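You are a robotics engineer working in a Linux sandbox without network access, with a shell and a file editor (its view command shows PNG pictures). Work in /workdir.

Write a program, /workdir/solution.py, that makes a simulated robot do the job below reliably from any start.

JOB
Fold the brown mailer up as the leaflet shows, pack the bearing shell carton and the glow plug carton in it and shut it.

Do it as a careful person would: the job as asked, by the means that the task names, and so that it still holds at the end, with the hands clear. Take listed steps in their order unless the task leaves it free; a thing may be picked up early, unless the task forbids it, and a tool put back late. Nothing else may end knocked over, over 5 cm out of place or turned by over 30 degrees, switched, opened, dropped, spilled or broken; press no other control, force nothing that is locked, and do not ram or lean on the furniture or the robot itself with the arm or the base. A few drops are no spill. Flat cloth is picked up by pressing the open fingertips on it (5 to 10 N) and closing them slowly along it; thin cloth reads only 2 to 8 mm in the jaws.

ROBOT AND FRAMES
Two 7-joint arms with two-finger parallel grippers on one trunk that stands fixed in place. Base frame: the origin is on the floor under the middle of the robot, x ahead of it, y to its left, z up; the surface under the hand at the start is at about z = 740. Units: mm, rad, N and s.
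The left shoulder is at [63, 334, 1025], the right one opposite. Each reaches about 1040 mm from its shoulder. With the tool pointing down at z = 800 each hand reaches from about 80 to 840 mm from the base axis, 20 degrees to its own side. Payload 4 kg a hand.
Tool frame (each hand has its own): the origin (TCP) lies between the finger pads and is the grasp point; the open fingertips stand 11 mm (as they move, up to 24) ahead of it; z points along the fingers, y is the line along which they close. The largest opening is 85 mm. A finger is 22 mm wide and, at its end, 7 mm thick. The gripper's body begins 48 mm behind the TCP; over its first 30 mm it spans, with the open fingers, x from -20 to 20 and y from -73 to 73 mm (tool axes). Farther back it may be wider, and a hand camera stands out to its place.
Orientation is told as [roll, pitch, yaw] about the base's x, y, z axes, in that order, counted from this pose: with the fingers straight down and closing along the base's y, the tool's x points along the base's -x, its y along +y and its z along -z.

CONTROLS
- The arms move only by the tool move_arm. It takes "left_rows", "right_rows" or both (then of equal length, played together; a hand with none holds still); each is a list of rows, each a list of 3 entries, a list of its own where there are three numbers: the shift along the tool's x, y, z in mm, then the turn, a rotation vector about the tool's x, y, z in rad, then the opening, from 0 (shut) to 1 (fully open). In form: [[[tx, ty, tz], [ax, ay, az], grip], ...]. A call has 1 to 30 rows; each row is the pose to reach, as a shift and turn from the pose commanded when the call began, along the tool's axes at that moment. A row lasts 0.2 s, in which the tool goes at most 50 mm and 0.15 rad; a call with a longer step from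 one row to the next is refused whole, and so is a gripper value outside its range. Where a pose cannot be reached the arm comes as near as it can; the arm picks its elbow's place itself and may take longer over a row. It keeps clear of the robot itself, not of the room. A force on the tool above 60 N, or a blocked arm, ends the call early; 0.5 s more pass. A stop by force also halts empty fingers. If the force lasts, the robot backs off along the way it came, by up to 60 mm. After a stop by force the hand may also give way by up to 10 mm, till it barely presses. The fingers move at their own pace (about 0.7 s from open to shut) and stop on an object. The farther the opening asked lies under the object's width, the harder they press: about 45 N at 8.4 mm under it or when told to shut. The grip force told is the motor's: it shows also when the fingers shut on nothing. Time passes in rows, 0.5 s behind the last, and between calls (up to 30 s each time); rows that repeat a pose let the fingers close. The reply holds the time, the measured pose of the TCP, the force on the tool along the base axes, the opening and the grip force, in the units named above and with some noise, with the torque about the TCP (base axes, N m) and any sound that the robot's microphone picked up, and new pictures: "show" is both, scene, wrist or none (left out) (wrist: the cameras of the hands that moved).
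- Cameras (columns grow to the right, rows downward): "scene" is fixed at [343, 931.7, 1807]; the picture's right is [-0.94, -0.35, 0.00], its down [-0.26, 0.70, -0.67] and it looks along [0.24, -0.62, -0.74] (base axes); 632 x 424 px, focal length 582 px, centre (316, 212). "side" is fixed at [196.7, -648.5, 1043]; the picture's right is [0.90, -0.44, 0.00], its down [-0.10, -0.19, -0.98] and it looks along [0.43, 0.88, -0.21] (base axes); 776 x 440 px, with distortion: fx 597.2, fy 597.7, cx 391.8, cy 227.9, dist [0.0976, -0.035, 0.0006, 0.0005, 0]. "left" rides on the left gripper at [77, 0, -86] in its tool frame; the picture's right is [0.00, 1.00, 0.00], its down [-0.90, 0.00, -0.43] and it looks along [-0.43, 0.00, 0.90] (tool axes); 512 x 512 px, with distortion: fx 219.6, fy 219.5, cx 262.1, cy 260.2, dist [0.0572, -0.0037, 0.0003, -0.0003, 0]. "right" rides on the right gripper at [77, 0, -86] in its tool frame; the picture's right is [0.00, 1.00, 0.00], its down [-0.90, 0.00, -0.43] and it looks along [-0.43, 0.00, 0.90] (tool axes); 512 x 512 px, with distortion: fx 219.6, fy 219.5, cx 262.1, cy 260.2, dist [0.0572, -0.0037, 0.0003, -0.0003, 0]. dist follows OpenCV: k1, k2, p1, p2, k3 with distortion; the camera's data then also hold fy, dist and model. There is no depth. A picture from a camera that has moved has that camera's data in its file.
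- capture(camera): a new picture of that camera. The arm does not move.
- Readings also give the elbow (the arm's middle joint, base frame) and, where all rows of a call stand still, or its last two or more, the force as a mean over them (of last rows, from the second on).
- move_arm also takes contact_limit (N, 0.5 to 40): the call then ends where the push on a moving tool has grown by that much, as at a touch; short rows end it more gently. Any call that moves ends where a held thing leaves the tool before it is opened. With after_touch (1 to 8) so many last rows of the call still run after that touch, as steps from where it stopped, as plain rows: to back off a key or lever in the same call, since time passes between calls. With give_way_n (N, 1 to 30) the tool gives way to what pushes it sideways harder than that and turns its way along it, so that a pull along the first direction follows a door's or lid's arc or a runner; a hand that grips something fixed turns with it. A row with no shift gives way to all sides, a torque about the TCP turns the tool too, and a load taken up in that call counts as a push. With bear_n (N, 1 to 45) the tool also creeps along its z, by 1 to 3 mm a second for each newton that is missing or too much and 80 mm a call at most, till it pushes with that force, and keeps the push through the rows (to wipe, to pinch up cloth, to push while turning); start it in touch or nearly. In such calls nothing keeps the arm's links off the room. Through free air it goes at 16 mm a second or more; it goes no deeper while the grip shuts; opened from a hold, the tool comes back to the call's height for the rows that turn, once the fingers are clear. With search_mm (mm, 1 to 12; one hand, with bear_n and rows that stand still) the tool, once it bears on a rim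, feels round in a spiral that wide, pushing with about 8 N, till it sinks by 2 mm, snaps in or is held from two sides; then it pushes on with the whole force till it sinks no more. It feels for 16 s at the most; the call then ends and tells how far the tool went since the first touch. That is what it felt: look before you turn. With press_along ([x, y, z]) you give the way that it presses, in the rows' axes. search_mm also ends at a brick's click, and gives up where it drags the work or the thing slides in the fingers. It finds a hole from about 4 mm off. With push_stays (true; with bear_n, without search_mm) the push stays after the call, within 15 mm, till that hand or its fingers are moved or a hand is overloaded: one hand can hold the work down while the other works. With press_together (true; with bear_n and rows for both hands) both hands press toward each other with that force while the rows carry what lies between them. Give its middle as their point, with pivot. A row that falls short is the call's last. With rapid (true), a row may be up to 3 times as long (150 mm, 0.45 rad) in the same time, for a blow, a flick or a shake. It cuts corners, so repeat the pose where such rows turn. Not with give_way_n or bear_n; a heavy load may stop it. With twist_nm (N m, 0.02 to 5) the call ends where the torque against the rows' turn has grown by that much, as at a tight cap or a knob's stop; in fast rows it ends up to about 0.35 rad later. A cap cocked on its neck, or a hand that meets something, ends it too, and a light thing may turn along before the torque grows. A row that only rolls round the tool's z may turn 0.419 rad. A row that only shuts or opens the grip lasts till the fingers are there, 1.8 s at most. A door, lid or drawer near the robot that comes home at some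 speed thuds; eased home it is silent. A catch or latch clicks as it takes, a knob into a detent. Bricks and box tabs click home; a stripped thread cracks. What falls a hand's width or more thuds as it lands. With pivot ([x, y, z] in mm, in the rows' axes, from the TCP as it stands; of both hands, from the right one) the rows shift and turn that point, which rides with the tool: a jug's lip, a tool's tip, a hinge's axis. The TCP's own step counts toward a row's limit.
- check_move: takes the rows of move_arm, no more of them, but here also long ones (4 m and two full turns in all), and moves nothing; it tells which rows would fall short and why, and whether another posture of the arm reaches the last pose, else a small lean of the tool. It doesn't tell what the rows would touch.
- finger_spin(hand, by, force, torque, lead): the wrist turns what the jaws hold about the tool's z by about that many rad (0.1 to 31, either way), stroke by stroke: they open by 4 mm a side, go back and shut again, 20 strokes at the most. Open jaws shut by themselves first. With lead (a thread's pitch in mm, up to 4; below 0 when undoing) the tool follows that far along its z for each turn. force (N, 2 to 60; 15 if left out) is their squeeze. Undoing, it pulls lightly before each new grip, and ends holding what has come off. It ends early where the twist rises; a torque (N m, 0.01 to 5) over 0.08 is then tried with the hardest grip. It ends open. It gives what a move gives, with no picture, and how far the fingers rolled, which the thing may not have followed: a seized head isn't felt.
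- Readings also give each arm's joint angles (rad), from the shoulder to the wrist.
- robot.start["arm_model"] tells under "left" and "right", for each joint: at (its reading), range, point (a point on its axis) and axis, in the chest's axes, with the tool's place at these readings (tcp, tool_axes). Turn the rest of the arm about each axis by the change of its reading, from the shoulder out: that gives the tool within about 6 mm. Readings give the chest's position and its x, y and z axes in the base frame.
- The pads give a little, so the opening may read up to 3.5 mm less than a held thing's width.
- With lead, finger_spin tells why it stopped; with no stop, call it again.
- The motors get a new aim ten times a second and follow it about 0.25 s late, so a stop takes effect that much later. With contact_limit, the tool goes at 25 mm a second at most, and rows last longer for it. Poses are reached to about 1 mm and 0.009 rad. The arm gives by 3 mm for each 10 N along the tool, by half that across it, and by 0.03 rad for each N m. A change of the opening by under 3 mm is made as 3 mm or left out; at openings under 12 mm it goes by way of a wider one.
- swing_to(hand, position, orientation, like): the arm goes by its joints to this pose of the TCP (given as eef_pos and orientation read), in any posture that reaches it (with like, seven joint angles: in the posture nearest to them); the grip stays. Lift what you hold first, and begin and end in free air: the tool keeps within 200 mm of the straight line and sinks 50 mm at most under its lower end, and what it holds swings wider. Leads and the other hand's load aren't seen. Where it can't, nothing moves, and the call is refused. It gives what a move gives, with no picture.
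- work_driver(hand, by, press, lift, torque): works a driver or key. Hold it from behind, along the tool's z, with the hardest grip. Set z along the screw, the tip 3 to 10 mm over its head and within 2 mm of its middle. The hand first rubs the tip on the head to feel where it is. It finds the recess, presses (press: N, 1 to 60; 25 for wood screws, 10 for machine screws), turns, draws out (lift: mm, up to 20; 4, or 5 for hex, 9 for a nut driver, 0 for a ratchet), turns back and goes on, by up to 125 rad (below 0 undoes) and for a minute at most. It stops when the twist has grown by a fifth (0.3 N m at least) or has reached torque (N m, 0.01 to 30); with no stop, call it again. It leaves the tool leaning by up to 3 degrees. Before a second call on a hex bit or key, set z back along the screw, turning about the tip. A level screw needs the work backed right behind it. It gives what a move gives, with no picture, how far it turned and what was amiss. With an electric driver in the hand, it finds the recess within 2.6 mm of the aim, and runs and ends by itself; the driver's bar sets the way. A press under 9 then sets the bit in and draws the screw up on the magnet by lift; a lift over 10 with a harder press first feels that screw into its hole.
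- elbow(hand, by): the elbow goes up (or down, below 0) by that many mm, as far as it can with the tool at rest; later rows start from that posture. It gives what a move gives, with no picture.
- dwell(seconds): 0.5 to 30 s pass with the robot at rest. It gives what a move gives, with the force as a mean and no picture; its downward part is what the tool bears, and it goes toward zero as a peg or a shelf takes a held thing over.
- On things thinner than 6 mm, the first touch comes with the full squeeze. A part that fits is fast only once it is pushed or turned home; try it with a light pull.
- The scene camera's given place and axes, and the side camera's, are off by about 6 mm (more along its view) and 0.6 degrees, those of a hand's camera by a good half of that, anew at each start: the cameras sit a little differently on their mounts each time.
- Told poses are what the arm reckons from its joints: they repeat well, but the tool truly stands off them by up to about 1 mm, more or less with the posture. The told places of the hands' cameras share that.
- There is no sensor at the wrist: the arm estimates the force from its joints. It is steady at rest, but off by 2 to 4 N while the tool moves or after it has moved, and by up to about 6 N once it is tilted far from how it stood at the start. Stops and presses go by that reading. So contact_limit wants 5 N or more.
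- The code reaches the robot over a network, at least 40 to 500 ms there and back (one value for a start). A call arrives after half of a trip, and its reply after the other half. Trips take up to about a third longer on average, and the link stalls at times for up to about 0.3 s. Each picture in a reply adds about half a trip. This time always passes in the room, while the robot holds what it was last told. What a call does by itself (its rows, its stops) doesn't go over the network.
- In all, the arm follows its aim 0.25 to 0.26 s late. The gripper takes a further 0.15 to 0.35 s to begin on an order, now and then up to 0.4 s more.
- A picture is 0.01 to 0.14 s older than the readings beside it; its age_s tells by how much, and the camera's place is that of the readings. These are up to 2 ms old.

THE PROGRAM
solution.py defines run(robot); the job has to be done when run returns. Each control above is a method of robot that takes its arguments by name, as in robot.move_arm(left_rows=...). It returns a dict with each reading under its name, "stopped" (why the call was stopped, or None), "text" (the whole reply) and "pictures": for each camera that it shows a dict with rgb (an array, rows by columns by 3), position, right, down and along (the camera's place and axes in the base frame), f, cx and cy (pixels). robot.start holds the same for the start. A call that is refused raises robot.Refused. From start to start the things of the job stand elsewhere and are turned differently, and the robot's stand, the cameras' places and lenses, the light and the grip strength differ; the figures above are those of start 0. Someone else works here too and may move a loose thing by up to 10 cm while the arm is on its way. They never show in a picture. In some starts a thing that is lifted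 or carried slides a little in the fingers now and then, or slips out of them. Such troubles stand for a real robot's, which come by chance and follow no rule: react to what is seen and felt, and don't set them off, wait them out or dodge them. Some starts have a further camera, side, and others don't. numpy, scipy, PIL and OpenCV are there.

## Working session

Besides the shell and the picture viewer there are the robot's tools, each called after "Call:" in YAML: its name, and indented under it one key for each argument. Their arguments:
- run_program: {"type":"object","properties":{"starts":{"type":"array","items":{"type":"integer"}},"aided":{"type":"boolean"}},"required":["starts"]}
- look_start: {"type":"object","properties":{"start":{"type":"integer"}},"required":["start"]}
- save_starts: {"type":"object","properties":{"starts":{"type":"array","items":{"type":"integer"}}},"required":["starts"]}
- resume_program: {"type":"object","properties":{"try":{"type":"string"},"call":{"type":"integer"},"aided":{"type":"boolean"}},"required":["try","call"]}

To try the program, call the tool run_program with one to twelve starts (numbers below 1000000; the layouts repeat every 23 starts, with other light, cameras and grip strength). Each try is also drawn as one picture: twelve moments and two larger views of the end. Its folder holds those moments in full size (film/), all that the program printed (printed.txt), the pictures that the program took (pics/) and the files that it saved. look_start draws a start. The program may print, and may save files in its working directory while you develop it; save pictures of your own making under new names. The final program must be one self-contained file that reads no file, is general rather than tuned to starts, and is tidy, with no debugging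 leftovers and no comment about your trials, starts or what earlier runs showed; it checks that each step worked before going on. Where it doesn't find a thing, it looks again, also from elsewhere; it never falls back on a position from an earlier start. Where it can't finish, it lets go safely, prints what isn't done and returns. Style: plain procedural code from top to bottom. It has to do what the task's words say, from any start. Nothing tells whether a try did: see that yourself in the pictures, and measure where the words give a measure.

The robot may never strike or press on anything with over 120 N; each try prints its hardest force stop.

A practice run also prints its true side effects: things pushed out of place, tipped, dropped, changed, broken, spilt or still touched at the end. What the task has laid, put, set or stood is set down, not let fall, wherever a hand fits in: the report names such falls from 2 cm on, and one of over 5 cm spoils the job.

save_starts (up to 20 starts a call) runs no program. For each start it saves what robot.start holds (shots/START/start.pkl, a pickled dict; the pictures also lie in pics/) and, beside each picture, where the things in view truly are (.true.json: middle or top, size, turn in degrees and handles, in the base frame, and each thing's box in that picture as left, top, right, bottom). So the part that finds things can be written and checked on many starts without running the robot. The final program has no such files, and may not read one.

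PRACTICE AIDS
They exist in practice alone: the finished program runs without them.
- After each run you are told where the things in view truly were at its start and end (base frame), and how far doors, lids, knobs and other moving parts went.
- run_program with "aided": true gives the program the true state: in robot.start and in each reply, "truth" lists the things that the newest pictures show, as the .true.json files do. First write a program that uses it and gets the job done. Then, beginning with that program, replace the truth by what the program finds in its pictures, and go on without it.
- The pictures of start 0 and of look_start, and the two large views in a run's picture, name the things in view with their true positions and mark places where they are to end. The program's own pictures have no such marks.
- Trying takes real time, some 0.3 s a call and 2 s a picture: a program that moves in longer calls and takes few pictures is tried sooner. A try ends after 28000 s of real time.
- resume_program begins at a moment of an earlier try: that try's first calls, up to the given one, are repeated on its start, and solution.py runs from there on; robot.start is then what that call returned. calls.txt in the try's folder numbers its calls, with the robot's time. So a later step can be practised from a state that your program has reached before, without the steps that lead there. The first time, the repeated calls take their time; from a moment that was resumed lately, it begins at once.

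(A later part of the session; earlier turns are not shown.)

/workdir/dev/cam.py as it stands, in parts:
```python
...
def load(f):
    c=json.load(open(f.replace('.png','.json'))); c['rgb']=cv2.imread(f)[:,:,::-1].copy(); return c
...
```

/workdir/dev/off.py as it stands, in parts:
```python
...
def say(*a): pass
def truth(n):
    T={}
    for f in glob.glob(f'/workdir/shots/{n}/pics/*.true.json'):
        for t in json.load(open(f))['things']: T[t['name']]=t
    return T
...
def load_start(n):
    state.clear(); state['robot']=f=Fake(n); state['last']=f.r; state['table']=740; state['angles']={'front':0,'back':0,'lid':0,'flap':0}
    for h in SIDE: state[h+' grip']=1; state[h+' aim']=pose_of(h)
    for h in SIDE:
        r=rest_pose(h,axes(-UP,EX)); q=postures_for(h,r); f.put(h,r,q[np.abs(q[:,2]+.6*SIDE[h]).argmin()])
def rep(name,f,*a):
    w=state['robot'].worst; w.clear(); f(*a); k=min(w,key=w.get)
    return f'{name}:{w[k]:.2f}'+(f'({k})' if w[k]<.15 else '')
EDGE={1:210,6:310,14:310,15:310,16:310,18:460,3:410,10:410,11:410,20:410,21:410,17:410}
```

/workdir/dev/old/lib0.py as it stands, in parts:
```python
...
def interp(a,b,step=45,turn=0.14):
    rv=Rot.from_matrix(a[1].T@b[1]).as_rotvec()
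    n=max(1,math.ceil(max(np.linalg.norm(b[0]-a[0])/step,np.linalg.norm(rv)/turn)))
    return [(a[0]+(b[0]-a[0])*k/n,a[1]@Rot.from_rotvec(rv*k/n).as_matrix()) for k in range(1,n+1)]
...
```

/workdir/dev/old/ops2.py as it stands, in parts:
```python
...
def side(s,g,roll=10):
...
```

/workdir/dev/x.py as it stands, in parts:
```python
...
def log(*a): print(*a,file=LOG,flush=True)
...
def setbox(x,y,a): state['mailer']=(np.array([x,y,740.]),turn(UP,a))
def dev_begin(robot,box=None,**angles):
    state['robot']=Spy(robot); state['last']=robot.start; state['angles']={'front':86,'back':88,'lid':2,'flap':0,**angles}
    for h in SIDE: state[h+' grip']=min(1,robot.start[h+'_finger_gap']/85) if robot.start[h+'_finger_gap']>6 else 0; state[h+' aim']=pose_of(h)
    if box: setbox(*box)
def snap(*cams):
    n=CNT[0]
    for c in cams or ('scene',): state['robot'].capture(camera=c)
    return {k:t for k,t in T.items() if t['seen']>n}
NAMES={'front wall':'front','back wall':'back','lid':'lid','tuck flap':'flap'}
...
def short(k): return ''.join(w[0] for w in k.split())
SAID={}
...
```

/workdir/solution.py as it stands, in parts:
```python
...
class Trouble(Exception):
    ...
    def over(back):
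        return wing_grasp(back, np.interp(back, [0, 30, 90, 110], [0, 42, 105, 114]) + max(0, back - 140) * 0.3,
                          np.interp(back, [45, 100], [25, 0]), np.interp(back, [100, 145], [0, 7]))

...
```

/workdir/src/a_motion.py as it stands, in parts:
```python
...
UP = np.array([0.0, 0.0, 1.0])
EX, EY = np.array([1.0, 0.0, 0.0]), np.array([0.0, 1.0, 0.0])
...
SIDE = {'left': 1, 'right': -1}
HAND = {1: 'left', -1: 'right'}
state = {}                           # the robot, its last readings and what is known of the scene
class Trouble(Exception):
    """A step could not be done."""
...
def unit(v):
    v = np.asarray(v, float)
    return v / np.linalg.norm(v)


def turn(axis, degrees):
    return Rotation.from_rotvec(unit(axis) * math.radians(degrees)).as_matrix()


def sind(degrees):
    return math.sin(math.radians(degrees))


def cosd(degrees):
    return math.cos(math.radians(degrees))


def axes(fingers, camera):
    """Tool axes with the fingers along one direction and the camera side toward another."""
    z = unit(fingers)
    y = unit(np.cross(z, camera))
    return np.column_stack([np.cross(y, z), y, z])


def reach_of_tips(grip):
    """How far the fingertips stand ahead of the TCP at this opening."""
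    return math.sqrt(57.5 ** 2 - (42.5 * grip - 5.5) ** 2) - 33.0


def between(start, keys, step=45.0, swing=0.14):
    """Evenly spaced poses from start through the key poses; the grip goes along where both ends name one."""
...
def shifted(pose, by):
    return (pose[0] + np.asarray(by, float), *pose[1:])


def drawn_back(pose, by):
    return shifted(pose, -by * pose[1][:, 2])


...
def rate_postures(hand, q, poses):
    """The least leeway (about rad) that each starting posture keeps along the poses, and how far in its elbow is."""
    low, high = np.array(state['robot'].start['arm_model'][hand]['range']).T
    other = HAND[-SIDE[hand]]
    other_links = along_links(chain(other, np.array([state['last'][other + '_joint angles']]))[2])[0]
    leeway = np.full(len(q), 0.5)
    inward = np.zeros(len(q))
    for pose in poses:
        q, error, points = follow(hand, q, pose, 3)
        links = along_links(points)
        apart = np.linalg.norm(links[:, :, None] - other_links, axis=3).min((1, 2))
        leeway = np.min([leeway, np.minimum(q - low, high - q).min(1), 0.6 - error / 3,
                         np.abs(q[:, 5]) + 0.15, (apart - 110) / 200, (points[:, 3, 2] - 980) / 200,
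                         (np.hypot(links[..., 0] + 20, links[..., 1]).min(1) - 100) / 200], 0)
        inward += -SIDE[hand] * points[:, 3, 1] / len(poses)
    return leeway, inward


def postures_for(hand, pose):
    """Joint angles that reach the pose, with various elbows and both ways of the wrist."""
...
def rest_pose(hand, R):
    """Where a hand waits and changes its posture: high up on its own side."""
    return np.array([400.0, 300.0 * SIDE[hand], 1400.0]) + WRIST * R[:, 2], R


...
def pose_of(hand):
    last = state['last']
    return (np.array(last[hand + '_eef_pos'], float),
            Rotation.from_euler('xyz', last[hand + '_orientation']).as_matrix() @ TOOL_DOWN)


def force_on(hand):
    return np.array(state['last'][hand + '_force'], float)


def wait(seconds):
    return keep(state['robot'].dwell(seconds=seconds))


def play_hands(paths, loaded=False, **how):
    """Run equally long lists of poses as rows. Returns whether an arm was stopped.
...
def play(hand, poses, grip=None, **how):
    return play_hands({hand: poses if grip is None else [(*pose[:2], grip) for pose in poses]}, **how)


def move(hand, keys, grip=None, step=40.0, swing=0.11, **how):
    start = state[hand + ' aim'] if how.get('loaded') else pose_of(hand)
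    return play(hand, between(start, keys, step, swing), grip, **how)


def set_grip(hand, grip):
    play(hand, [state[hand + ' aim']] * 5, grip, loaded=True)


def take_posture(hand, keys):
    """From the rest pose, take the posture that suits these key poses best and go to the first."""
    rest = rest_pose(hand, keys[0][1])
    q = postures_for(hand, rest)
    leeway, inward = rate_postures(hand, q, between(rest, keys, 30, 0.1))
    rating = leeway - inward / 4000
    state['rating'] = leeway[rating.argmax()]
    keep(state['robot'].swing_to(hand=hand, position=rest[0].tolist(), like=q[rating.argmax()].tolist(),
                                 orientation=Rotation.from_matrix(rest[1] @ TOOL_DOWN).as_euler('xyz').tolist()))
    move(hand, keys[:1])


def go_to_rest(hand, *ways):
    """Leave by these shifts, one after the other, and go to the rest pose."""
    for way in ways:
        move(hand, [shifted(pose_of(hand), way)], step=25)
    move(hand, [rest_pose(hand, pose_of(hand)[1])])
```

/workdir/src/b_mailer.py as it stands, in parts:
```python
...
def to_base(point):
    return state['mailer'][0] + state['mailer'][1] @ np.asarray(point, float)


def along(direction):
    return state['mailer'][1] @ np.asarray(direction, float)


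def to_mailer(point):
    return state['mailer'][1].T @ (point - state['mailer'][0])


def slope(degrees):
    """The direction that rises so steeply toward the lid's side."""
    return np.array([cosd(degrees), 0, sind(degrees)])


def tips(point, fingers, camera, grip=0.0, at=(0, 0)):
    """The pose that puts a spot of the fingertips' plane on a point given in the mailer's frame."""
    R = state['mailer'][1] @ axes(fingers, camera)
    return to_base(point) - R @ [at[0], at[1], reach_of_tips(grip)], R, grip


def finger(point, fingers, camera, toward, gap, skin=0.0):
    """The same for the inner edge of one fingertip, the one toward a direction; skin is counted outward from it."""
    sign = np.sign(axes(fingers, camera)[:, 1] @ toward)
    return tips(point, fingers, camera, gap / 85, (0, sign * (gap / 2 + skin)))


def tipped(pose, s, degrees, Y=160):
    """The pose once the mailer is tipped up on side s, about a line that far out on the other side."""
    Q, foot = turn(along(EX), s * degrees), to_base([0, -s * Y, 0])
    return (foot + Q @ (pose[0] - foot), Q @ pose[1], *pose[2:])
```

View /workdir/pics/a.png

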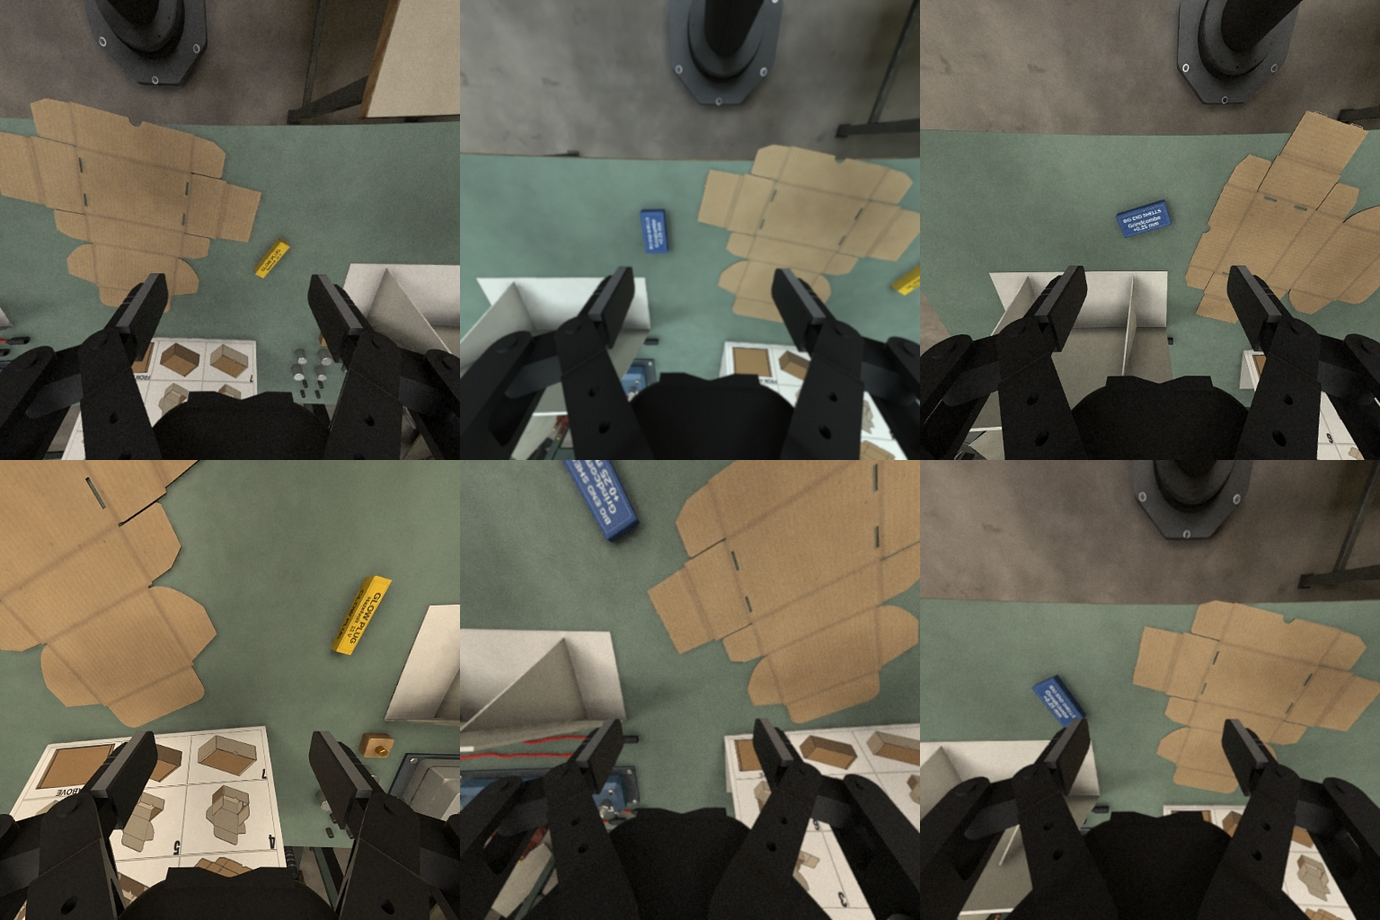

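```bash
cd /workdir && python - <<'E'
exec(open('dev/off.py').read())
for n in range(23):
    t=truth(n); s=pickle.load(open(f'shots/{n}/start.pkl','rb'))
    print(n,t['brown mailer']['foot_top_z'],t['brown mailer']['size'],s['left_eef_pos'][2],s['right_eef_pos'][2],np.round(s['pictures']['left']['position']),round(s['pictures']['left']['f']),round(s['pictures']['right']['f']),s['pictures']['left']['rgb'].shape, np.round(s['pictures']['left']['dist'],3), s['pictures']['scene'].get('dist'))
E
```

```text
0 [740.0, 743.0] [206.0, 128.0, 3.0] 1056.3 1081.7 [ 432.  350. 1142.] 220 220 (512, 512, 3) [ 0.057 -0.004  0.    -0.     0.   ] None
1 [740.0, 743.0] [206.0, 128.0, 3.0] 987.4 1025.5 [ 478.  293. 1073.] 220 220 (512, 512, 3) [ 0.057 -0.004  0.    -0.     0.   ] None
2 [740.0, 743.0] [206.0, 128.0, 3.0] 1001.3 999.7 [ 407.  249. 1087.] 220 220 (512, 512, 3) [ 0.057 -0.004  0.    -0.     0.   ] None
3 [740.0, 743.0] [206.0, 128.0, 3.0] 1040.8 1054.2 [ 400.  260. 1127.] 220 220 (512, 512, 3) [ 0.057 -0.004  0.    -0.     0.   ] None
4 [740.0, 743.0] [206.0, 128.0, 3.0] 1080.3 1061.2 [ 388.  281. 1166.] 220 220 (512, 512, 3) [ 0.057 -0.004  0.    -0.     0.   ] None
5 [740.0, 743.0] [206.0, 128.0, 3.0] 990.5 981.0 [ 410.  399. 1077.] 220 220 (512, 512, 3) [ 0.057 -0.004  0.    -0.     0.   ] None
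6 [740.0, 743.0] [206.0, 128.0, 3.0] 1024.1 1044.0 [ 419.  222. 1110.] 220 220 (512, 512, 3) [ 0.057 -0.004  0.    -0.     0.   ] None
7 [740.0, 743.0] [206.0, 128.0, 3.0] 1072.6 1035.1 [ 403.  256. 1159.] 220 220 (512, 512, 3) [ 0.057 -0.004  0.    -0.     0.   ] None
8 [740.0, 743.0] [206.0, 128.0, 3.0] 1039.1 984.2 [ 395.  353. 1124.] 220 220 (512, 512, 3) [ 0.057 -0.004  0.    -0.     0.   ] None
9 [740.0, 743.0] [206.0, 128.0, 3.0] 1056.7 1079.5 [ 353.  332. 1142.] 220 220 (512, 512, 3) [ 0.057 -0.004  0.    -0.     0.   ] None
10 [740.0, 743.0] [206.0, 128.0, 3.0] 1047.2 1004.4 [ 386.  286. 1133.] 220 220 (512, 512, 3) [ 0.057 -0.004  0.    -0.     0.   ] None
11 [740.0, 743.0] [206.0, 128.0, 3.0] 1036.3 986.4 [ 396.  371. 1122.] 220 220 (512, 512, 3) [ 0.057 -0.004  0.    -0.     0.   ] None
12 [740.0, 743.0] [206.0, 128.0, 3.0] 1071.8 1081.2 [ 424.  376. 1158.] 220 220 (512, 512, 3) [ 0.057 -0.004  0.    -0.     0.   ] None
13 [740.0, 743.0] [206.0, 128.0, 3.0] 1003.0 1053.3 [ 443.  157. 1089.] 220 220 (512, 512, 3) [ 0.057 -0.004  0.    -0.     0.   ] None
14 [740.0, 743.0] [206.0, 128.0, 3.0] 1061.2 1007.6 [ 389.  279. 1147.] 220 220 (512, 512, 3) [ 0.057 -0.004  0.    -0.     0.   ] None
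15 [740.0, 743.0] [206.0, 128.0, 3.0] 1073.0 1063.4 [ 423.  379. 1159.] 220 220 (512, 512, 3) [ 0.057 -0.004  0.    -0.     0.   ] None
16 [740.0, 743.0] [206.0, 128.0, 3.0] 1059.0 1018.5 [ 402.  255. 1145.] 220 220 (512, 512, 3) [ 0.057 -0.004  0.    -0.     0.   ] None
17 [740.0, 743.0] [206.0, 128.0, 3.0] 1068.6 1010.1 [ 407.  247. 1154.] 220 220 (512, 512, 3) [ 0.057 -0.004  0.    -0.     0.   ] None
18 [740.0, 743.0] [206.0, 128.0, 3.0] 1063.3 1029.4 [ 420.  221. 1149.] 220 220 (512, 512, 3) [ 0.057 -0.004  0.    -0.     0.   ] None
19 [740.0, 743.0] [206.0, 128.0, 3.0] 1067.0 1011.4 [ 404.  252. 1153.] 220 220 (512, 512, 3) [ 0.057 -0.004  0.    -0.     0.   ] None
20 [740.0, 743.0] [206.0, 128.0, 3.0] 1049.3 1041.2 [ 365.  316. 1135.] 220 220 (512, 512, 3) [ 0.057 -0.004  0.    -0.     0.   ] None
21 [740.0, 743.0] [206.0, 128.0, 3.0] 999.0 1027.4 [ 422.  217. 1085.] 220 220 (512, 512, 3) [ 0.057 -0.004  0.    -0.     0.   ] None
22 [740.0, 743.0] [206.0, 128.0, 3.0] 1042.4 1037.3 [ 385.  288. 1129.] 220 220 (512, 512, 3) [ 0.057 -0.004  0.    -0.     0.   ] None
```

```bash
cd /workdir && cp -r src dev/old/src_ctx3 && python - <<'E'
import re
a=open('src/a_motion.py').read()
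a=a.replace("np.array([400.0, 300.0 * SIDE[hand], 1400.0])","np.array([400.0, 300.0 * SIDE[hand], 1430.0])")
a=a.replace("np.abs(q[:, 5]) + 0.15, (apart","0.05 + 0.6 * np.abs(q[:, 5]), (apart")
a=a.replace('''def set_grip(hand, grip):
    play(hand, [state[hand + ' aim']] * 5, grip, loaded=True)
''','''def move_freely(hand, keys, grip=None, **how):
    """A move on which nothing should be met."""
    if move(hand, keys, grip, **how):
        raise Trouble('the %s hand was stopped on its way' % hand)


def set_grip(hand, grip):
    play(hand, [state[hand + ' aim']] * 5, grip, loaded=True)


def gap_of(hand):
    return state['last'][hand + '_finger_gap']
''')
a=a.replace("""as_euler('xyz').tolist()))
    move(hand, keys[:1])""","""as_euler('xyz').tolist()))
    move_freely(hand, keys[:1])""")
open('src/a_motion.py','w').write(a)
E
cat > src/d_looks.py <<'E'


# ---------------------------------------------------------------- looking

def view(target, fingers, camera, distance):
    """An open hand that has the target in the middle of what its camera sees past the fingers."""
    R = axes(fingers, camera)
    return target - R @ [35, 0, distance], R, 1.0


def side_view(s, way=0):
    """A view of the mailer from side s; further ways look from other places."""
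    ahead, aside, distance = ((0.1, 0.8, 340), (0.3, 0.35, 380), (-0.1, 0.3, 440))[way]
    return view(to_base([10, 0, 70]), along([ahead, -s * aside, -1]), along(s * EY), distance)


def free_side():
    return -state['holder'] if state['holder'] else -1 if to_base([0, 0, 0])[1] < 0 else 1


def look_at_mailer(s=0):
    """Measure the mailer's place and folds, from other places as well if the first view leaves doubt."""
    s = s or free_side()
    for way in range(3):
        take_posture(HAND[s], [side_view(s, way)])
        found = see_mailer(HAND[s], search=True)
        go_to_rest(HAND[s])
        if found:
            return
    raise Trouble('the mailer cannot be made out')


def check_place(hand):
    """A last look from where the hand is: small shifts are taken up, a large one ends the attempt."""
    if not see_mailer(hand, search=False):
        raise Trouble('the mailer has been moved')
E
cat > src/e_folds.py <<'E'


# ---------------------------------------------------------------- holding the mailer

def place_for(s):
    """Where the hand of side s reaches its half best: turned and shifted a little away from it."""
    return np.array([state['ahead'], -s * 25, state['table']]), turn(UP, -s * 14)


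def flat_place():
    """Where the left hand can lead the lid over from the flat."""
    return np.array([state['ahead'], 10, state['table']]), turn(UP, np.interp(state['ahead'], [430, 510], [-12, 6]))


def carried(pose, place):
    """The pose of a hand on the mailer once the mailer has been brought to that place."""
    Q = place[1] @ state['mailer'][1].T
    return place[0] + Q @ (pose[0] - state['mailer'][0]), Q @ pose[1]


def front_grasp(s, angle):
    """Fingers of the hand of side s shut on the front wall, which stands at that angle."""
    wall, depth = slope(180 - angle), 38 if state['packed'] else 30
    return tips(np.array([-64, s * 45, 1.5]) + depth * wall, -(cosd(10) * wall + sind(10) * s * EY), s * EY)


def leaning(pose, degrees):
    """The pose of the holding hand once it has bent the front wall in by that much more."""
    Q, crease = turn(along(EY), degrees), to_base([-64, 0, 1.5])
    return crease + Q @ (pose[0] - crease), Q @ pose[1]


def check_pinch(hand, what):
    if not 1.2 < gap_of(hand) < 8:
        raise Trouble('%s is not between the fingers' % what)


def take_front_wall(s, place):
    hand, angle = HAND[s], state['angles']['front']
    grasp, there = front_grasp(s, angle), carried(front_grasp(s, 88), place)
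    above = (*drawn_back(grasp, 65)[:2], 0.5)
    take_posture(hand, [shifted(above, 150 * UP), above, grasp, there, (there[0], there[1] @ turn(EY, 11)),
                        (there[0], turn(place[1] @ EY, -18) @ there[1])])
    move_freely(hand, [shifted(above, 30 * UP)])
    check_place(hand)
    grasp = front_grasp(s, angle)
    move_freely(hand, [drawn_back(grasp, 50)], 0.5)
    move_freely(hand, [grasp], step=10, contact_limit=10)
    set_grip(hand, 0)
    check_pinch(hand, 'the front wall')
    state['holder'], state['hold'] = s, leaning(grasp, 88 - angle)
    state['angles']['front'] = 88


def let_go(s):
    """Open a hand that pinches card and take it away."""
    hand = HAND[s]
    set_grip(hand, 0.4)
    if state['holder'] == s:
        state['holder'] = 0
    go_to_rest(hand, -70 * pose_of(hand)[1][:, 2], 130 * UP)


def hold_at(s, place):
    """Have the hand of side s hold the mailer by its front wall at that place."""
    if state['holder'] == -s:
        let_go(-s)
        look_at_mailer(s)
    fresh = not state['holder']
    if fresh:
        take_front_wall(s, place)
    for _ in range(3):
        there = carried(state['hold'], place)
        if not fresh and np.linalg.norm(there[0] - state['hold'][0]) < 12 and along(EX) @ place[1][:, 0] > cosd(5):
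            return
        insist(HAND[s], there, step=10, swing=0.04)
        check_pinch(HAND[s], 'the front wall')
        state['mailer'], state['hold'], fresh = place, there, False
        look_at_mailer()


def hold_to(pose):
    hand = HAND[state['holder']]
    insist(hand, pose, step=6, swing=0.03)
    check_pinch(hand, 'the front wall')


def insist(hand, pose, **how):
    """Go on to a pose even where card giving way between the fingers is taken for a lost load."""
    for _ in range(4):
        if not move(hand, [pose], loaded=True, **how) or 'left the tool' not in state['last']['stopped']:
            return


def press(hand, pose, newtons, drag=(0, 0, 0)):
    """Set the fingertips down and keep pressing; drag is a sideways preload on what they press."""
    move_freely(hand, [shifted(pose, 10 * UP)])
    if not move(hand, [shifted(pose, -8 * UP)], step=5, contact_limit=6):
        raise Trouble('there is nothing under the fingers')
    idle = force_on(hand)
    how = dict(bear_n=newtons + idle[2], push_stays=True, press_along=(pose[1].T @ -UP).tolist())
    play(hand, [pose_of(hand)] * 7, **how)
    for _ in range(3):
        miss = (along(drag) + force_on(hand) - idle) * [1, 1, 0]
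        if np.linalg.norm(miss) < 2.5:
            break
        play(hand, [shifted(pose_of(hand), miss * k / 8) for k in (1, 2, 3, 4, 4)], **how)


# ---------------------------------------------------------------- walls and ears

def on_base():
    return tips([36, -10, 3], [-sind(16), 0, -cosd(16)], EX, 1.0, (11, 0))


def behind_front_wall(angle):
    """Shut fingers against the outside of the front wall, which is bent that far."""
    wall, lean = slope(180 - angle), min(20, 5 + (angle - 90) / 2)
    point = np.array([-64, -25, 1.5]) + np.interp(angle, [90, 100], [50, 45]) * wall + 1.5 * slope(270 - angle)
    return tips(point, [sind(lean), 0, -cosd(lean)], -EX, 0, (-11, 0))


def before_front_edge(X, z):
    return tips([X, -25, z], -UP, -EX, 0, (-11, 0))


def front_sweep():
    return [before_front_edge(-100, 56), before_front_edge(-80, 56),
            *map(behind_front_wall, [90, *np.linspace(100, 143, 6)])]


def lift_front_edge(angle):
    """Push against the cut edge of the front wall, toward its crease, and take the edge up by friction."""
    start = before_front_edge(-72 - 68 * cosd(angle), 0)
    move_freely('right', [shifted(start, 10 * UP)])
    move('right', [shifted(start, -8 * UP)], step=5, contact_limit=6)
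    push = 20 - force_on('right') @ along(EX)
    if not move('right', [shifted(pose_of('right'), along([16, 0, 0.5]))], step=3, contact_limit=7):
        raise Trouble('the front edge was not met')
    R = start[1]
    play('right', [pose_of('right')] * 4, bear_n=push, press_along=(R.T @ along(slope(-angle))).tolist())
    for low in np.arange(angle, 50, 10):
        p = pose_of('right')[0] - 68 * along(slope(180 - low))
        arc = np.linspace(low, low + 10, 8 if low == angle else 4)[1:]
        play('right', [(p + 68 * along(slope(180 - a)), R) for a in arc],
             bear_n=push, press_along=(R.T @ along(slope(-low - 10))).tolist())


def fold_front_wall():
    """The left hand pins the base; the right lifts the wall and bends it so far that it springs back upright."""
    angle = max(0, state['angles']['front'])
    take_posture('left', [shifted(on_base(), 200 * UP), on_base()])
    move_freely('left', [shifted(on_base(), 80 * UP)])
    check_place('left')
    press('left', on_base(), 40, -11 * EX)
    start = before_front_edge(-72 - 68 * cosd(angle), 0)
    take_posture('right', [shifted(start, 200 * UP), start, *front_sweep()])
    check_place('right')
    if angle < 55:
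        lift_front_edge(angle)
    else:
        move_freely('right', [before_front_edge(-125, 56)])
    sweep = front_sweep()
    move_freely('right', sweep, step=8)
    wait(6)
    move('right', [*sweep[-2:2:-1], before_front_edge(-100, 50)], step=10)
    go_to_rest('right', 150 * UP)
    go_to_rest('left', 25 * UP, 200 * UP)


def wing_grasp(back, lid, bend=25.0, sink=0.0):
    """Left fingers shut on the left wing, with back wall and lid at these slopes and the wing bent in."""
    wing = cosd(bend) * EY + sind(bend) * slope(lid + 90)
    point = np.array([64, 92, 1.5 - sink]) + 68 * slope(back) + 62 * slope(lid) + 12 * wing
    return tips(point, -(sind(10) * slope(lid) + cosd(10) * wing), slope(lid))


def leading_over(back):
    return wing_grasp(back, np.interp(back, [0, 30, 90, 110], [0, 42, 105, 114]) + max(0, back - 140) * 0.3,
                      np.interp(back, [45, 100], [25, 0]), np.interp(back, [100, 145], [0, 7]))


def fold_back_wall():
    """The right hand tips the blank up, the left takes the lid by its wing and leads the wall over."""
    hold_at(-1, flat_place())
    hold = leaning(state['hold'], -2)
    hold_to(tipped(hold, 1, 11))
    grasp = tipped(wing_grasp(0, 0), 1, 11, 125)
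    beside = (*shifted(grasp, along([5, 60, 20]))[:2], 0.6)
    take_posture('left', [shifted(beside, along([-40, 0, 100])), beside, grasp,
                          *map(leading_over, np.linspace(30, 154, 9))])
    move_freely('left', [beside])
    move_freely('left', [grasp], 0.6, step=12)
    set_grip('left', 0)
    check_pinch('left', 'the wing')
    parts = np.linspace(0, 1, 16)[1:]
    play_hands({'right': [tipped(hold, 1, 11 * (1 - k)) for k in parts],
                'left': [tipped(wing_grasp(30 * k, 42 * k), 1, 11 * (1 - k), 125) for k in parts]}, loaded=True)
    slopes = np.linspace(30, 154, 31)[1:]
    play_hands({'right': [leaning(hold, np.interp(back, [90, 125], [0, -16])) for back in slopes],
                'left': [leading_over(back) for back in slopes]}, loaded=True)
    check_pinch('left', 'the wing')
    wait(6)
    move('left', [wing_grasp(125, 112, 0), wing_grasp(100, 112, -12), wing_grasp(86, 112, -22)],
         loaded=True, step=8, swing=0.06)
    wait(3)
    move('left', [wing_grasp(86, 86, -4)], loaded=True, step=8, swing=0.06)
    hold_to(state['hold'])
    let_go(1)


def behind_ear(end, s, angle):
    """Shut fingers against the outside of an ear that is bent that far; end is 1 at the back and -1 at the front."""
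    ear = np.array([-end * sind(angle), s * cosd(angle), 0])
    outward = np.array([end * cosd(angle), s * sind(angle), 0])
    fingers = -unit([np.interp(angle, [60, 140], [0, -0.36]) if end > 0 else 0.1, s * 0.62, 0.76])
    half = 1.5 + np.abs(outward @ axes(fingers, s * EY)) @ [11, 7, 0]
    return tips(np.array([end * 64, s * 99.5, 24]) + 46 * ear + half * outward, fingers, s * EY)


def fold_ear(end, s):
    """Sweep an ear well past its place and hold it there, so that it springs back to about square."""
    hand = HAND[s]
    hold_at(-s, place_for(s))
    start = shifted(behind_ear(end, s, 0), along([end * 38, 0, 0]))
    sweep = [behind_ear(end, s, angle) for angle in np.linspace(0, 152 if end > 0 else 146, 12)]
    take_posture(hand, [shifted(start, along([0, s * 100, 130])), start, *sweep])
    move_freely(hand, [start])
    move_freely(hand, sweep, step=12)
    wait(5)
    move(hand, [behind_ear(end, s, angle) for angle in (125, 100, 80)], step=20)
    go_to_rest(hand, along([0, s * 30, 10]), along([0, s * 90, 120]))


def nudge_back_wall(s):
    """Push the back wall upright, so that its ears lie low enough for the side to roll over them."""
    hand = HAND[s]
    start, end = (tips([X, s * 88, 52], [-0.15, -s * 0.75, -0.65], s * EY) for X in (105, 72))
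    take_posture(hand, [shifted(start, along([0, s * 110, 130])), start, end])
    move_freely(hand, [shifted(start, along([0, s * 80, 40])), start])
    move(hand, [end], step=6, contact_limit=8); say('nudged')
    move(hand, [start], step=6)
    go_to_rest(hand, along([0, s * 80, 40]), along([0, s * 30, 90]))


# ---------------------------------------------------------------- side walls

def on_side(s, Y, z, lean, gap, skin):
    return finger([-10, s * Y, z], [0, -s * sind(lean), -cosd(lean)], -EX, -s * EY, gap, skin)


def rolling_over(s, bend):
    """The inner finger on the inner wall, which is bent that far from upright; the other backs the outer wall."""
    r, top = np.interp(bend, [35, 70, 90, 125, 180], [48, 36, 36, 46, 43]), min(0.75 * bend, 70)
    Y = 103 - 7 * sind(top) - r * sind(bend) + 1.5 * cosd(bend)
    z = 69.5 + 7 * cosd(top) + r * cosd(bend) + 1.5 * sind(bend)
    lean, skin = np.interp(bend, [70, 160], [30, 0]), np.interp(bend, [50, 70], [7, 0])
    gap = (104.5 + np.interp(bend, [55, 110, 160], [14, 3, 0.5]) - Y) / cosd(lean) - skin
    return on_side(s, Y, z, lean, np.interp(bend, [35, 55], [55, gap]), skin)


def astride_side(s, z):
    """Fingers on both faces of a side wall, slanted so that the palm can reach its top."""
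    return tips([20 + min(0, z - 14) / 6, s * 99.5, z], [sind(28), 0, -cosd(28)], -EX, 0.15)


def fold_side(s):
    """Hook a finger under the tipped-up side, raise it, roll it over the ears and press the tabs home."""
    hand = HAND[s]
    hold_at(-s, place_for(s))
    if state['angles']['back'] < 82:
        nudge_back_wall(s); say('after nudge')
    hook = tipped(on_side(s, 225, -26, 55, 0, 7), s, 10)
    beside = shifted(hook, along([0, s * 45, 10]))
    rising = [on_side(s, 103 + 122 * cosd(a), 1.5 + 122 * sind(a), np.interp(a, [20, 90], [45, 30]),
                      np.interp(a, [30, 85], [0, 55]), 7) for a in np.linspace(24, 102, 27)]
    rolling = [rolling_over(s, bend) for bend in np.linspace(35, 176, 40)]
    take_posture(hand, [shifted(beside, 150 * UP), beside, hook, *rising[::3], *rolling[::3], astride_side(s, 12)])
    hold_to(tipped(state['hold'], s, 10))
    move_freely(hand, [beside])
    move_freely(hand, [hook, rising[0]], step=11)
    hold_to(state['hold'])
    state['clicks'] = 0
    play(hand, rising + rolling[:13], loaded=True)
    play(hand, rolling[13:26], loaded=True)
    play(hand, rolling[26:], loaded=True); say('rolled')
    if gap_of(hand) > 16:
        move(hand, [shifted(rolling[-1], 8 * UP)], loaded=True, step=3); say('eased')
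    insist(hand, astride_side(s, 26), step=5, swing=0.04)
    for _ in range(6):
        locked = state['clicks'] >= 2
        insist(hand, astride_side(s, -3), step=2.5)
        if not locked:
            set_grip(hand, 0)
            wait(1)
            set_grip(hand, 0.15)
        wait(2); say('loose %d' % state['clicks'])
        insist(hand, astride_side(s, 20), step=5)
        if locked:
            break
    let_go(s)


# ---------------------------------------------------------------- the lid

def on_lid(lid, out):
    """The point that far out on the lid's centre line when the lid has that slope."""
    return np.array([64, 0, 1.5]) + 68 * slope(state['angles']['back']) + out * slope(lid)


def lid_slope():
    return state['angles']['back'] + state['angles']['lid']


def flap_grasp(s, angle):
    flap = slope(lid_slope() + angle)
    return tips(on_lid(lid_slope(), 123) + 26 * flap + s * 60 * EY, -(cosd(25) * s * EY + sind(25) * flap), flap)


def crease_flap(s):
    """Take the tuck flap by its side edge and bend it in."""
    hand = HAND[s]
    hold_at(-s, place_for(s))
    bending = [flap_grasp(s, angle) for angle in np.linspace(state['angles']['flap'], 102, 8)]
    beside = (*drawn_back(bending[0], 70)[:2], 0.7)
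    take_posture(hand, [shifted(beside, 80 * UP), beside, *bending])
    move_freely(hand, [beside])
    move_freely(hand, bending[:1], 0.7, step=15)
    set_grip(hand, 0)
    check_pinch(hand, 'the flap')
    move(hand, bending, loaded=True, step=10)
    wait(4)
    move(hand, [flap_grasp(s, 80), flap_grasp(s, 60)], loaded=True, step=10)
    let_go(s)


def on_wing(s, lid, angle):
    """The front finger on the outside of a wing that is bent that far; the other comes to lie behind the lid."""
    lid += np.interp(angle, [-20, 10, 50, 90], [0, 12, 10, 0])
    inward = slope(lid + 90)
    out, off = 42 * sind(angle) - 1.5 * cosd(angle), 42 * cosd(angle) + 1.5 * sind(angle)
    skin = np.interp(angle, [80, 100], [7, 0])
    gap = np.interp(angle, [20, 80, 105, 140], [20, 50, out + 14, out + 1.5])
    point = on_lid(lid, 55) + s * (91.5 + off + 4.6 * np.interp(angle, [60, 100], [0, 1])) * EY + out * inward
    return finger(point, -(cosd(25) * s * EY + sind(25) * slope(lid)), slope(lid), inward, gap, skin)


def fold_wing(s):
    """Roll a wing over with the open fingers and pinch it toward the lid, so that it springs back to square."""
    hand = HAND[s]
    hold_at(-s, place_for(s))
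    lid = lid_slope()
    start = shifted(on_wing(s, lid, -20), along([12, 0, 0]))
    rolling = [on_wing(s, lid, angle) for angle in np.linspace(-20, 160, 37)]
    take_posture(hand, [shifted(start, along([0, s * 70, 100])), shifted(start, along([0, s * 40, 0])), *rolling[::6]])
    move_freely(hand, [shifted(start, along([0, s * 40, 0])), start], step=20)
    move_freely(hand, rolling[:1], step=8)
    play(hand, rolling[1:], loaded=True)
    wait(6); say('held')
    move(hand, [on_wing(s, lid, angle) for angle in (140, 120, 105, 90)], loaded=True, step=10)
    go_to_rest(hand, along([0, s * 50, 25]), along([0, s * 30, 120]))


def on_side_wall(s):
    """Two fingertips on the outer edge of a side wall, clear of the lid's way."""
    return tips([0, s * 104.5, 71], [0, -s * sind(20), -cosd(20)], s * EY, 1.0, (-4, 0))


def on_flap(s, lid, flap, gap=60.0):
    """The front finger on the outside of the tuck flap, the other over the lid."""
    point = on_lid(lid, 123) + 33 * slope(lid + flap) + 1.5 * slope(lid + flap - 90) - s * 10 * EY
    return finger(point, [sind(15), 0, -cosd(15)], s * EY, -EX, gap)


def shut_lid(s):
    """One hand holds the mailer down; the other leads the lid by its flap, tucks the flap in and presses."""
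    hand, other = HAND[s], HAND[-s]
    if state['holder']:
        let_go(state['holder'])
        look_at_mailer(-s)
    pin = on_side_wall(-s)
    take_posture(other, [shifted(pin, along([0, -s * 40, 200])), shifted(pin, along([0, -s * 15, 40])), pin])
    move_freely(other, [shifted(pin, along([0, -s * 20, 70]))])
    check_place(other)
    press(other, on_side_wall(-s), 30)
    look_at_mailer(s)
    lid, bent = lid_slope(), state['angles']['flap']
    leading = [on_flap(s, a, np.interp(a, [lid, lid + 15, 135, 146, 152, 160], [bent, bent + 15, 85, 110, 110, 106]))
               for a in np.linspace(lid, 160, 36)]
    home = finger([-72, -s * 10, 0], [sind(15), 0, -cosd(15)], s * EY, -EX, 80)
    take_posture(hand, [shifted(leading[0], 100 * UP), *leading[::7]])
    move_freely(hand, [shifted(leading[0], 20 * UP)])
    move_freely(hand, leading[:1], step=6)
    play(hand, leading[:30], loaded=True); say('lead')
    play(hand, leading[30:], loaded=True); say('lead')
    move(hand, [shifted(home, 80 * UP)], loaded=True, step=4)
    move(hand, [shifted(home, 46 * UP)], loaded=True, step=3, contact_limit=25); say('home')
    wait(4)
    move(hand, [shifted(pose_of(hand), 30 * UP)], step=10)
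    go_to_rest(hand, 100 * UP)
    go_to_rest(other, 25 * UP, along([0, -s * 40, 100]))
E
cat > src/f_pack.py <<'E'


# ---------------------------------------------------------------- the cartons

def carton_grasp(name, way):
    """Open fingers straight down across a carton; the camera stands over the end that points along way."""
    carton, width = state[name], CARTONS[name]['size'][1]
    lengthwise = turn(UP, carton['yaw']) @ EX
    R = axes(-UP, lengthwise * np.sign(lengthwise @ way))
    return np.array([*carton['centre'][:2], carton['foot'] + 5 + reach_of_tips(width / 85)]), R, (width + 28) / 85


def pick_up(hand, name, way_on):
    """Take a carton with a light grip; way_on gives the poses that follow a grasp. Returns these."""
    width, ratings = CARTONS[name]['size'][1], []
    ways = [turn(UP, state[name]['yaw'] + half) @ EX for half in (0, 180)]
    for way in ways:
        grasp = carton_grasp(name, way)
        rest = rest_pose(hand, grasp[1])
        path = between(rest, [shifted(grasp, 280 * UP), grasp, *way_on(grasp)], 30, 0.1)
        ratings.append(min(0.25, rate_postures(hand, postures_for(hand, rest), path)[0].max()) - 0.05 * way[0])
    way = ways[np.argmax(ratings)]
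    grasp = carton_grasp(name, way)
    take_posture(hand, [shifted(grasp, 280 * UP), grasp, *way_on(grasp)])
    move_freely(hand, [shifted(grasp, 70 * UP)])
    if not see_carton(hand, name) or np.linalg.norm(carton_grasp(name, way)[0] - grasp[0]) > 25:
        raise Trouble('the %s has been moved' % name)
    grasp = carton_grasp(name, way)
    move_freely(hand, [shifted(grasp, 30 * UP)])
    move_freely(hand, [grasp], step=10, contact_limit=8)
    set_grip(hand, (width - 4) / 85)
    check_load(hand, name)
    return [pose[:2] for pose in way_on(grasp)]


def check_load(hand, name):
    say('load %s' % state['last'][hand + '_gripper_force'])
    if state['last'][hand + '_gripper_force'] < 8:
        raise Trouble('the %s is not in the fingers' % name)


def set_down(hand, name, pose):
    move(hand, [shifted(pose, -4 * UP)], step=8, contact_limit=6)
    set_grip(hand, (CARTONS[name]['size'][1] + 10) / 85)


def set_aside(name, spot):
    def way_on(grasp):
        end = np.array([*spot, grasp[0][2]]), grasp[1]
        return [shifted(grasp, 15 * UP), shifted(end, 15 * UP), end]

    hand = HAND[np.sign(spot[1])]
    keys = pick_up(hand, name, way_on)
    move_freely(hand, keys[:-1], step=25)
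    check_load(hand, name)
    set_down(hand, name, keys[-1])
    state[name]['centre'] = np.array(spot, float)
    move(hand, [shifted(pose_of(hand), 150 * UP)], step=25)
    see_carton(hand, name)
    go_to_rest(hand, 110 * UP)


def pack(name):
    """Carry a carton low over the table, round the upright lid and in from the side."""
    def inside():
        return tips([3, CARTONS[name]['Y'], 8], -UP, -EX, CARTONS[name]['size'][1] / 85)[:2]

    def way_on(grasp):
        X, out, z = to_mailer(grasp[0]) + [0, 0, 15]
        out, high, R = s * max(s * out, 270), to_mailer(inside()[0])[2] + 80, inside()[1]
        return [shifted(grasp, 15 * UP), (to_base([X, out, z]), grasp[1]), (to_base([-15, out, z]), grasp[1]),
                (to_base([-15, s * 270, z]), R), (to_base([-15, s * 190, high]), R),
                shifted(inside(), along([-15, 0, 80])), inside()]

    s = np.sign(to_mailer(np.array([*state[name]['centre'], state['table']]))[1])
    hand = HAND[s]
    keys = pick_up(hand, name, way_on)
    move_freely(hand, keys[:-1], step=25)
    check_load(hand, name)
    check_place(hand)
    move_freely(hand, [shifted(inside(), 75 * UP)], step=10)
    set_down(hand, name, inside())
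    state['packed'] = True
    state[name].update(centre=inside()[0][:2], foot=state['table'] + 3, yaw=math.degrees(math.atan2(*along(EX)[1::-1])))
    move(hand, [shifted(pose_of(hand), 85 * UP)], step=25)
    move(hand, [shifted(pose_of(hand), along([-20, 0, 50]))])
    see_carton(hand, name)
    go_to_rest(hand, along([-20, 0, 130]))
E
cat >> src/b_mailer.py <<'E'


# Size and place in the mailer (along Y) of what is packed.
CARTONS = {'bearing shell carton': dict(size=(105, 52, 20), Y=-28),
           'glow plug carton': dict(size=(100, 24, 22), Y=45)}
E
cat > dev/aided.py <<'E'

# ---- truth stubs that take the real pictures
import pickle, traceback
SHOTS=[]; STAGE=['']
EDGES={1:210,6:310,14:310,15:310,16:310,18:460,3:410,10:410,11:410,20:410,21:410,17:410}
def shoot(hand,kind):
    pic=state['robot'].capture(camera=hand)['pictures'][hand]; n=CNT[0]-1
    if not any('wall' in k for k,t in T.items() if t['seen']>n) or kind=='search': state['robot'].capture(camera='scene')
    pic={**pic,'rgb':cv2.imencode('.png',pic['rgb'])[1]}
    SHOTS.append(dict(pic=pic,hand=hand,kind=kind,stage=STAGE[0],call=n+1,truth={k:dict(t,fresh=t['seen']>n) for k,t in T.items()},believed=pickle.loads(pickle.dumps({k:v for k,v in state.items() if k not in('robot','last')})),last={k:v for k,v in state['last'].items() if k not in('pictures','truth','text')}))
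def true_mailer():
    m=T['brown mailer']; setbox(*m['centre'][:2],m['yaw']+90)
    for k,v in T.items():
        if k in NAMES: state['angles'][NAMES[k]]=v['now']
def true_carton(name):
    t=T[name]; state[name]=dict(centre=np.array(t['centre'][:2]),yaw=t['yaw'],foot=t['foot_top_z'][0])
def see_mailer(hand,search):
    shoot(hand,'search' if search else 'check'); old=state['mailer'][0]; keepa=dict(state['angles']); true_mailer()
    if not search: state['angles']=keepa
    d=np.linalg.norm(old-state['mailer'][0])
    if d>12: print('mailer off by',round(d))
    return search or d<12
def see_carton(hand,name):
    shoot(hand,name); true_carton(name); return True
def report(what):
    out=[]; m=T['brown mailer']
    for k,v in sorted(T.items()):
        if 'now' in v and abs(v['now']-SAID.get(k,0))>2.5: out.append(f"{short(k)}={v['now']:.0f}"); SAID[k]=v['now']
    print(what,f'#{CNT[0]}',' '.join(out),f"|{m['centre'][0]:.0f} {m['centre'][1]:.0f} {m['yaw']+90:.0f}")
def survey_views(s):
    c=to_base([60,0,0])
    return [view(np.array([470,s*230,740.]),[0,0,-1],s*EY,420),view(c,[0.1,-s*.7,-1],s*EY,360),view(c,[.45,-s*.1,-1],-EX,360),view(c,[0,0,-1],[1,s*.3,0],330)]
def aided_begin(robot):
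    dev_begin(robot); state.update(table=740,holder=0,packed=False); snap('scene','left','right'); true_mailer()
def aided_survey():
    for s in (1,-1):
        for v in survey_views(s):
            take_posture(HAND[s],[v]); shoot(HAND[s],'survey'); go_to_rest(HAND[s])
    true_mailer()
    for n in CARTONS: true_carton(n)
def layout():
    m=T['brown mailer']['centre']
    L={(534,149):0,(387,31):1,(572,106):3,(501,14):6,(594,78):10,(573,189):11,(458,59):14,(497,112):15,(460,72):16,(567,77):17,(610,66):18,(584,103):20,(570,5):21}
    return EDGES.get(L.get((round(m[0]),round(m[1])),0),360)
def step(name,f,*a,look=True):
    STAGE[0]=name; f(*a)
    if look: look_at_mailer()
    report(name)
def guarded(f):
    try: f()
    except Exception as e: print('FAILED',STAGE[0],CNT[0],repr(e)[:200]); log(traceback.format_exc()); snap('scene')
    pickle.dump(SHOTS,open('shots.pkl','wb'))
E
cat > dev/e3.py <<'E'
def whole():
    edge=layout(); state['ahead']=380 if edge<250 else min(515,max(430,edge+70))
    STAGE[0]='survey'; aided_survey()
    for name,s in zip(CARTONS,(-1,1)):
        spot=(max(edge+100,min(edge+150,480)),s*450)
        if s*state[name]['centre'][1]<430: step('aside',set_aside,name,spot,look=False)
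    step('front',fold_front_wall)
    step('back',fold_back_wall)
    for s in (1,-1):
        step('bear',fold_ear,1,s); step('fear',fold_ear,-1,s)
    step('sideR',fold_side,-1); step('sideL',fold_side,1)
    hold_at(-1,(np.array([state['ahead'],0,740.]),turn(UP,0))); let_go(-1); look_at_mailer()
    for name in CARTONS: step('pack',pack,name)
    step('flap',crease_flap,-1); step('wingR',fold_wing,-1); step('wingL',fold_wing,1)
    step('shut',shut_lid,1); look_at_mailer(-1)
def run(robot):
    aided_begin(robot); guarded(whole)
E
cat > dev/o4.py <<'E'
exec(open('dev/off.py').read())
from multiprocessing import Pool
def see_mailer(h,search): return True
def see_carton(h,n): return True
def check_pinch(*a): pass
def check_load(*a): pass
def move_freely(h,k,g=None,**how): move(h,k,g,**how)
def one(n):
    load_start(n); t=truth(n); m=t['brown mailer']; setbox(*m['centre'][:2],m['yaw']+90); edge=EDGE.get(n,360)
    state.update(holder=0,packed=False,ahead=380 if edge<250 else min(515,max(430,edge+70))); o=[]; A=state['angles']
    for name,s in zip(CARTONS,(-1,1)):
        c=t[name]; state[name]=dict(centre=np.array(c['centre'][:2]),yaw=c['yaw'],foot=740)
        o.append(rep('aside',set_aside,name,(max(edge+100,min(edge+150,480)),s*450)))
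    o.append(rep('look',look_at_mailer))
    o.append(rep('front',fold_front_wall)); A['front']=86
    o.append(rep('back',fold_back_wall)); A['back']=78
    if n in (1,14,0,3,18):
      for s in (1,-1): o+=[rep('be',fold_ear,1,s),rep('fe',fold_ear,-1,s)]
      o.append(rep('sideR',fold_side,-1)); A['back']=88; o.append(rep('sideL',fold_side,1))
    else: A['back']=88
    hold_at(-1,(np.array([state['ahead'],0,740.]),turn(UP,0))); let_go(-1)
    for name in CARTONS: o.append(rep('pack',pack,name))
    if n in (1,14,0,3,18):
      o+=[rep('flap',crease_flap,-1),rep('wingR',fold_wing,-1),rep('wingL',fold_wing,1)]; A['flap']=58; o.append(rep('shut',shut_lid,1))
    return f'{n} '+' '.join(k for k in o if '(' in k)
for l in Pool().map(one,[int(a) for a in sys.argv[1:]] or range(23),1): print(l)
E
time python dev/o4.py
```

```text
0 front:-0.01(rapart) be:0.11(rq5) sideR:0.01(rmast) sideL:0.01(lmast) pack:0.04(rq5)
1 aside:0.07(rq4) front:0.02(rq5) back:0.12(rmast) be:0.08(lmiss) be:0.06(rmiss) sideR:-0.13(rq5) sideL:-0.13(lq5) shut:0.13(rq4)
2 look:0.08(lq6) front:-0.42(rapart) back:0.07(rq5)
3 front:0.10(rq5) back:0.14(lq7) sideR:0.00(rmast) sideL:0.00(lmast)
4 
5 front:-0.06(rapart) pack:-0.00(lq5)
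6 front:-0.01(rapart) pack:0.03(rq5)
7 front:-0.29(rapart)
8 front:-0.02(rapart) pack:0.01(lq5)
9 look:0.09(lq6) front:-0.33(rapart) back:0.07(rq5)
10 aside:0.08(lq5) front:0.10(rq5) back:0.14(lq7)
11 front:0.11(rq5) back:0.14(lq7)
12 look:0.15(lq6) front:-0.16(rapart)
13 look:-66.89(rmiss) pack:0.03(lq5)
14 front:0.04(rq7) sideR:0.01(rmast) sideL:0.01(lmast)
15 front:0.10(rq7)
16 front:0.08(rq7)
17 front:0.10(rq7) back:0.14(lq7)
18 front:-9.13(lmiss) back:0.09(lq7) sideR:0.03(rq1) sideL:0.03(lq1) pack:0.01(rq5)
19 front:-0.27(rapart) back:0.06(rq5)
20 back:0.14(rmast) pack:0.10(lq7)
21 back:0.14(lq7) pack:0.10(lq7)
22 front:0.10(rq5)
real	0m56.044s
user	1m48.546s
sys	0m0.289s
```

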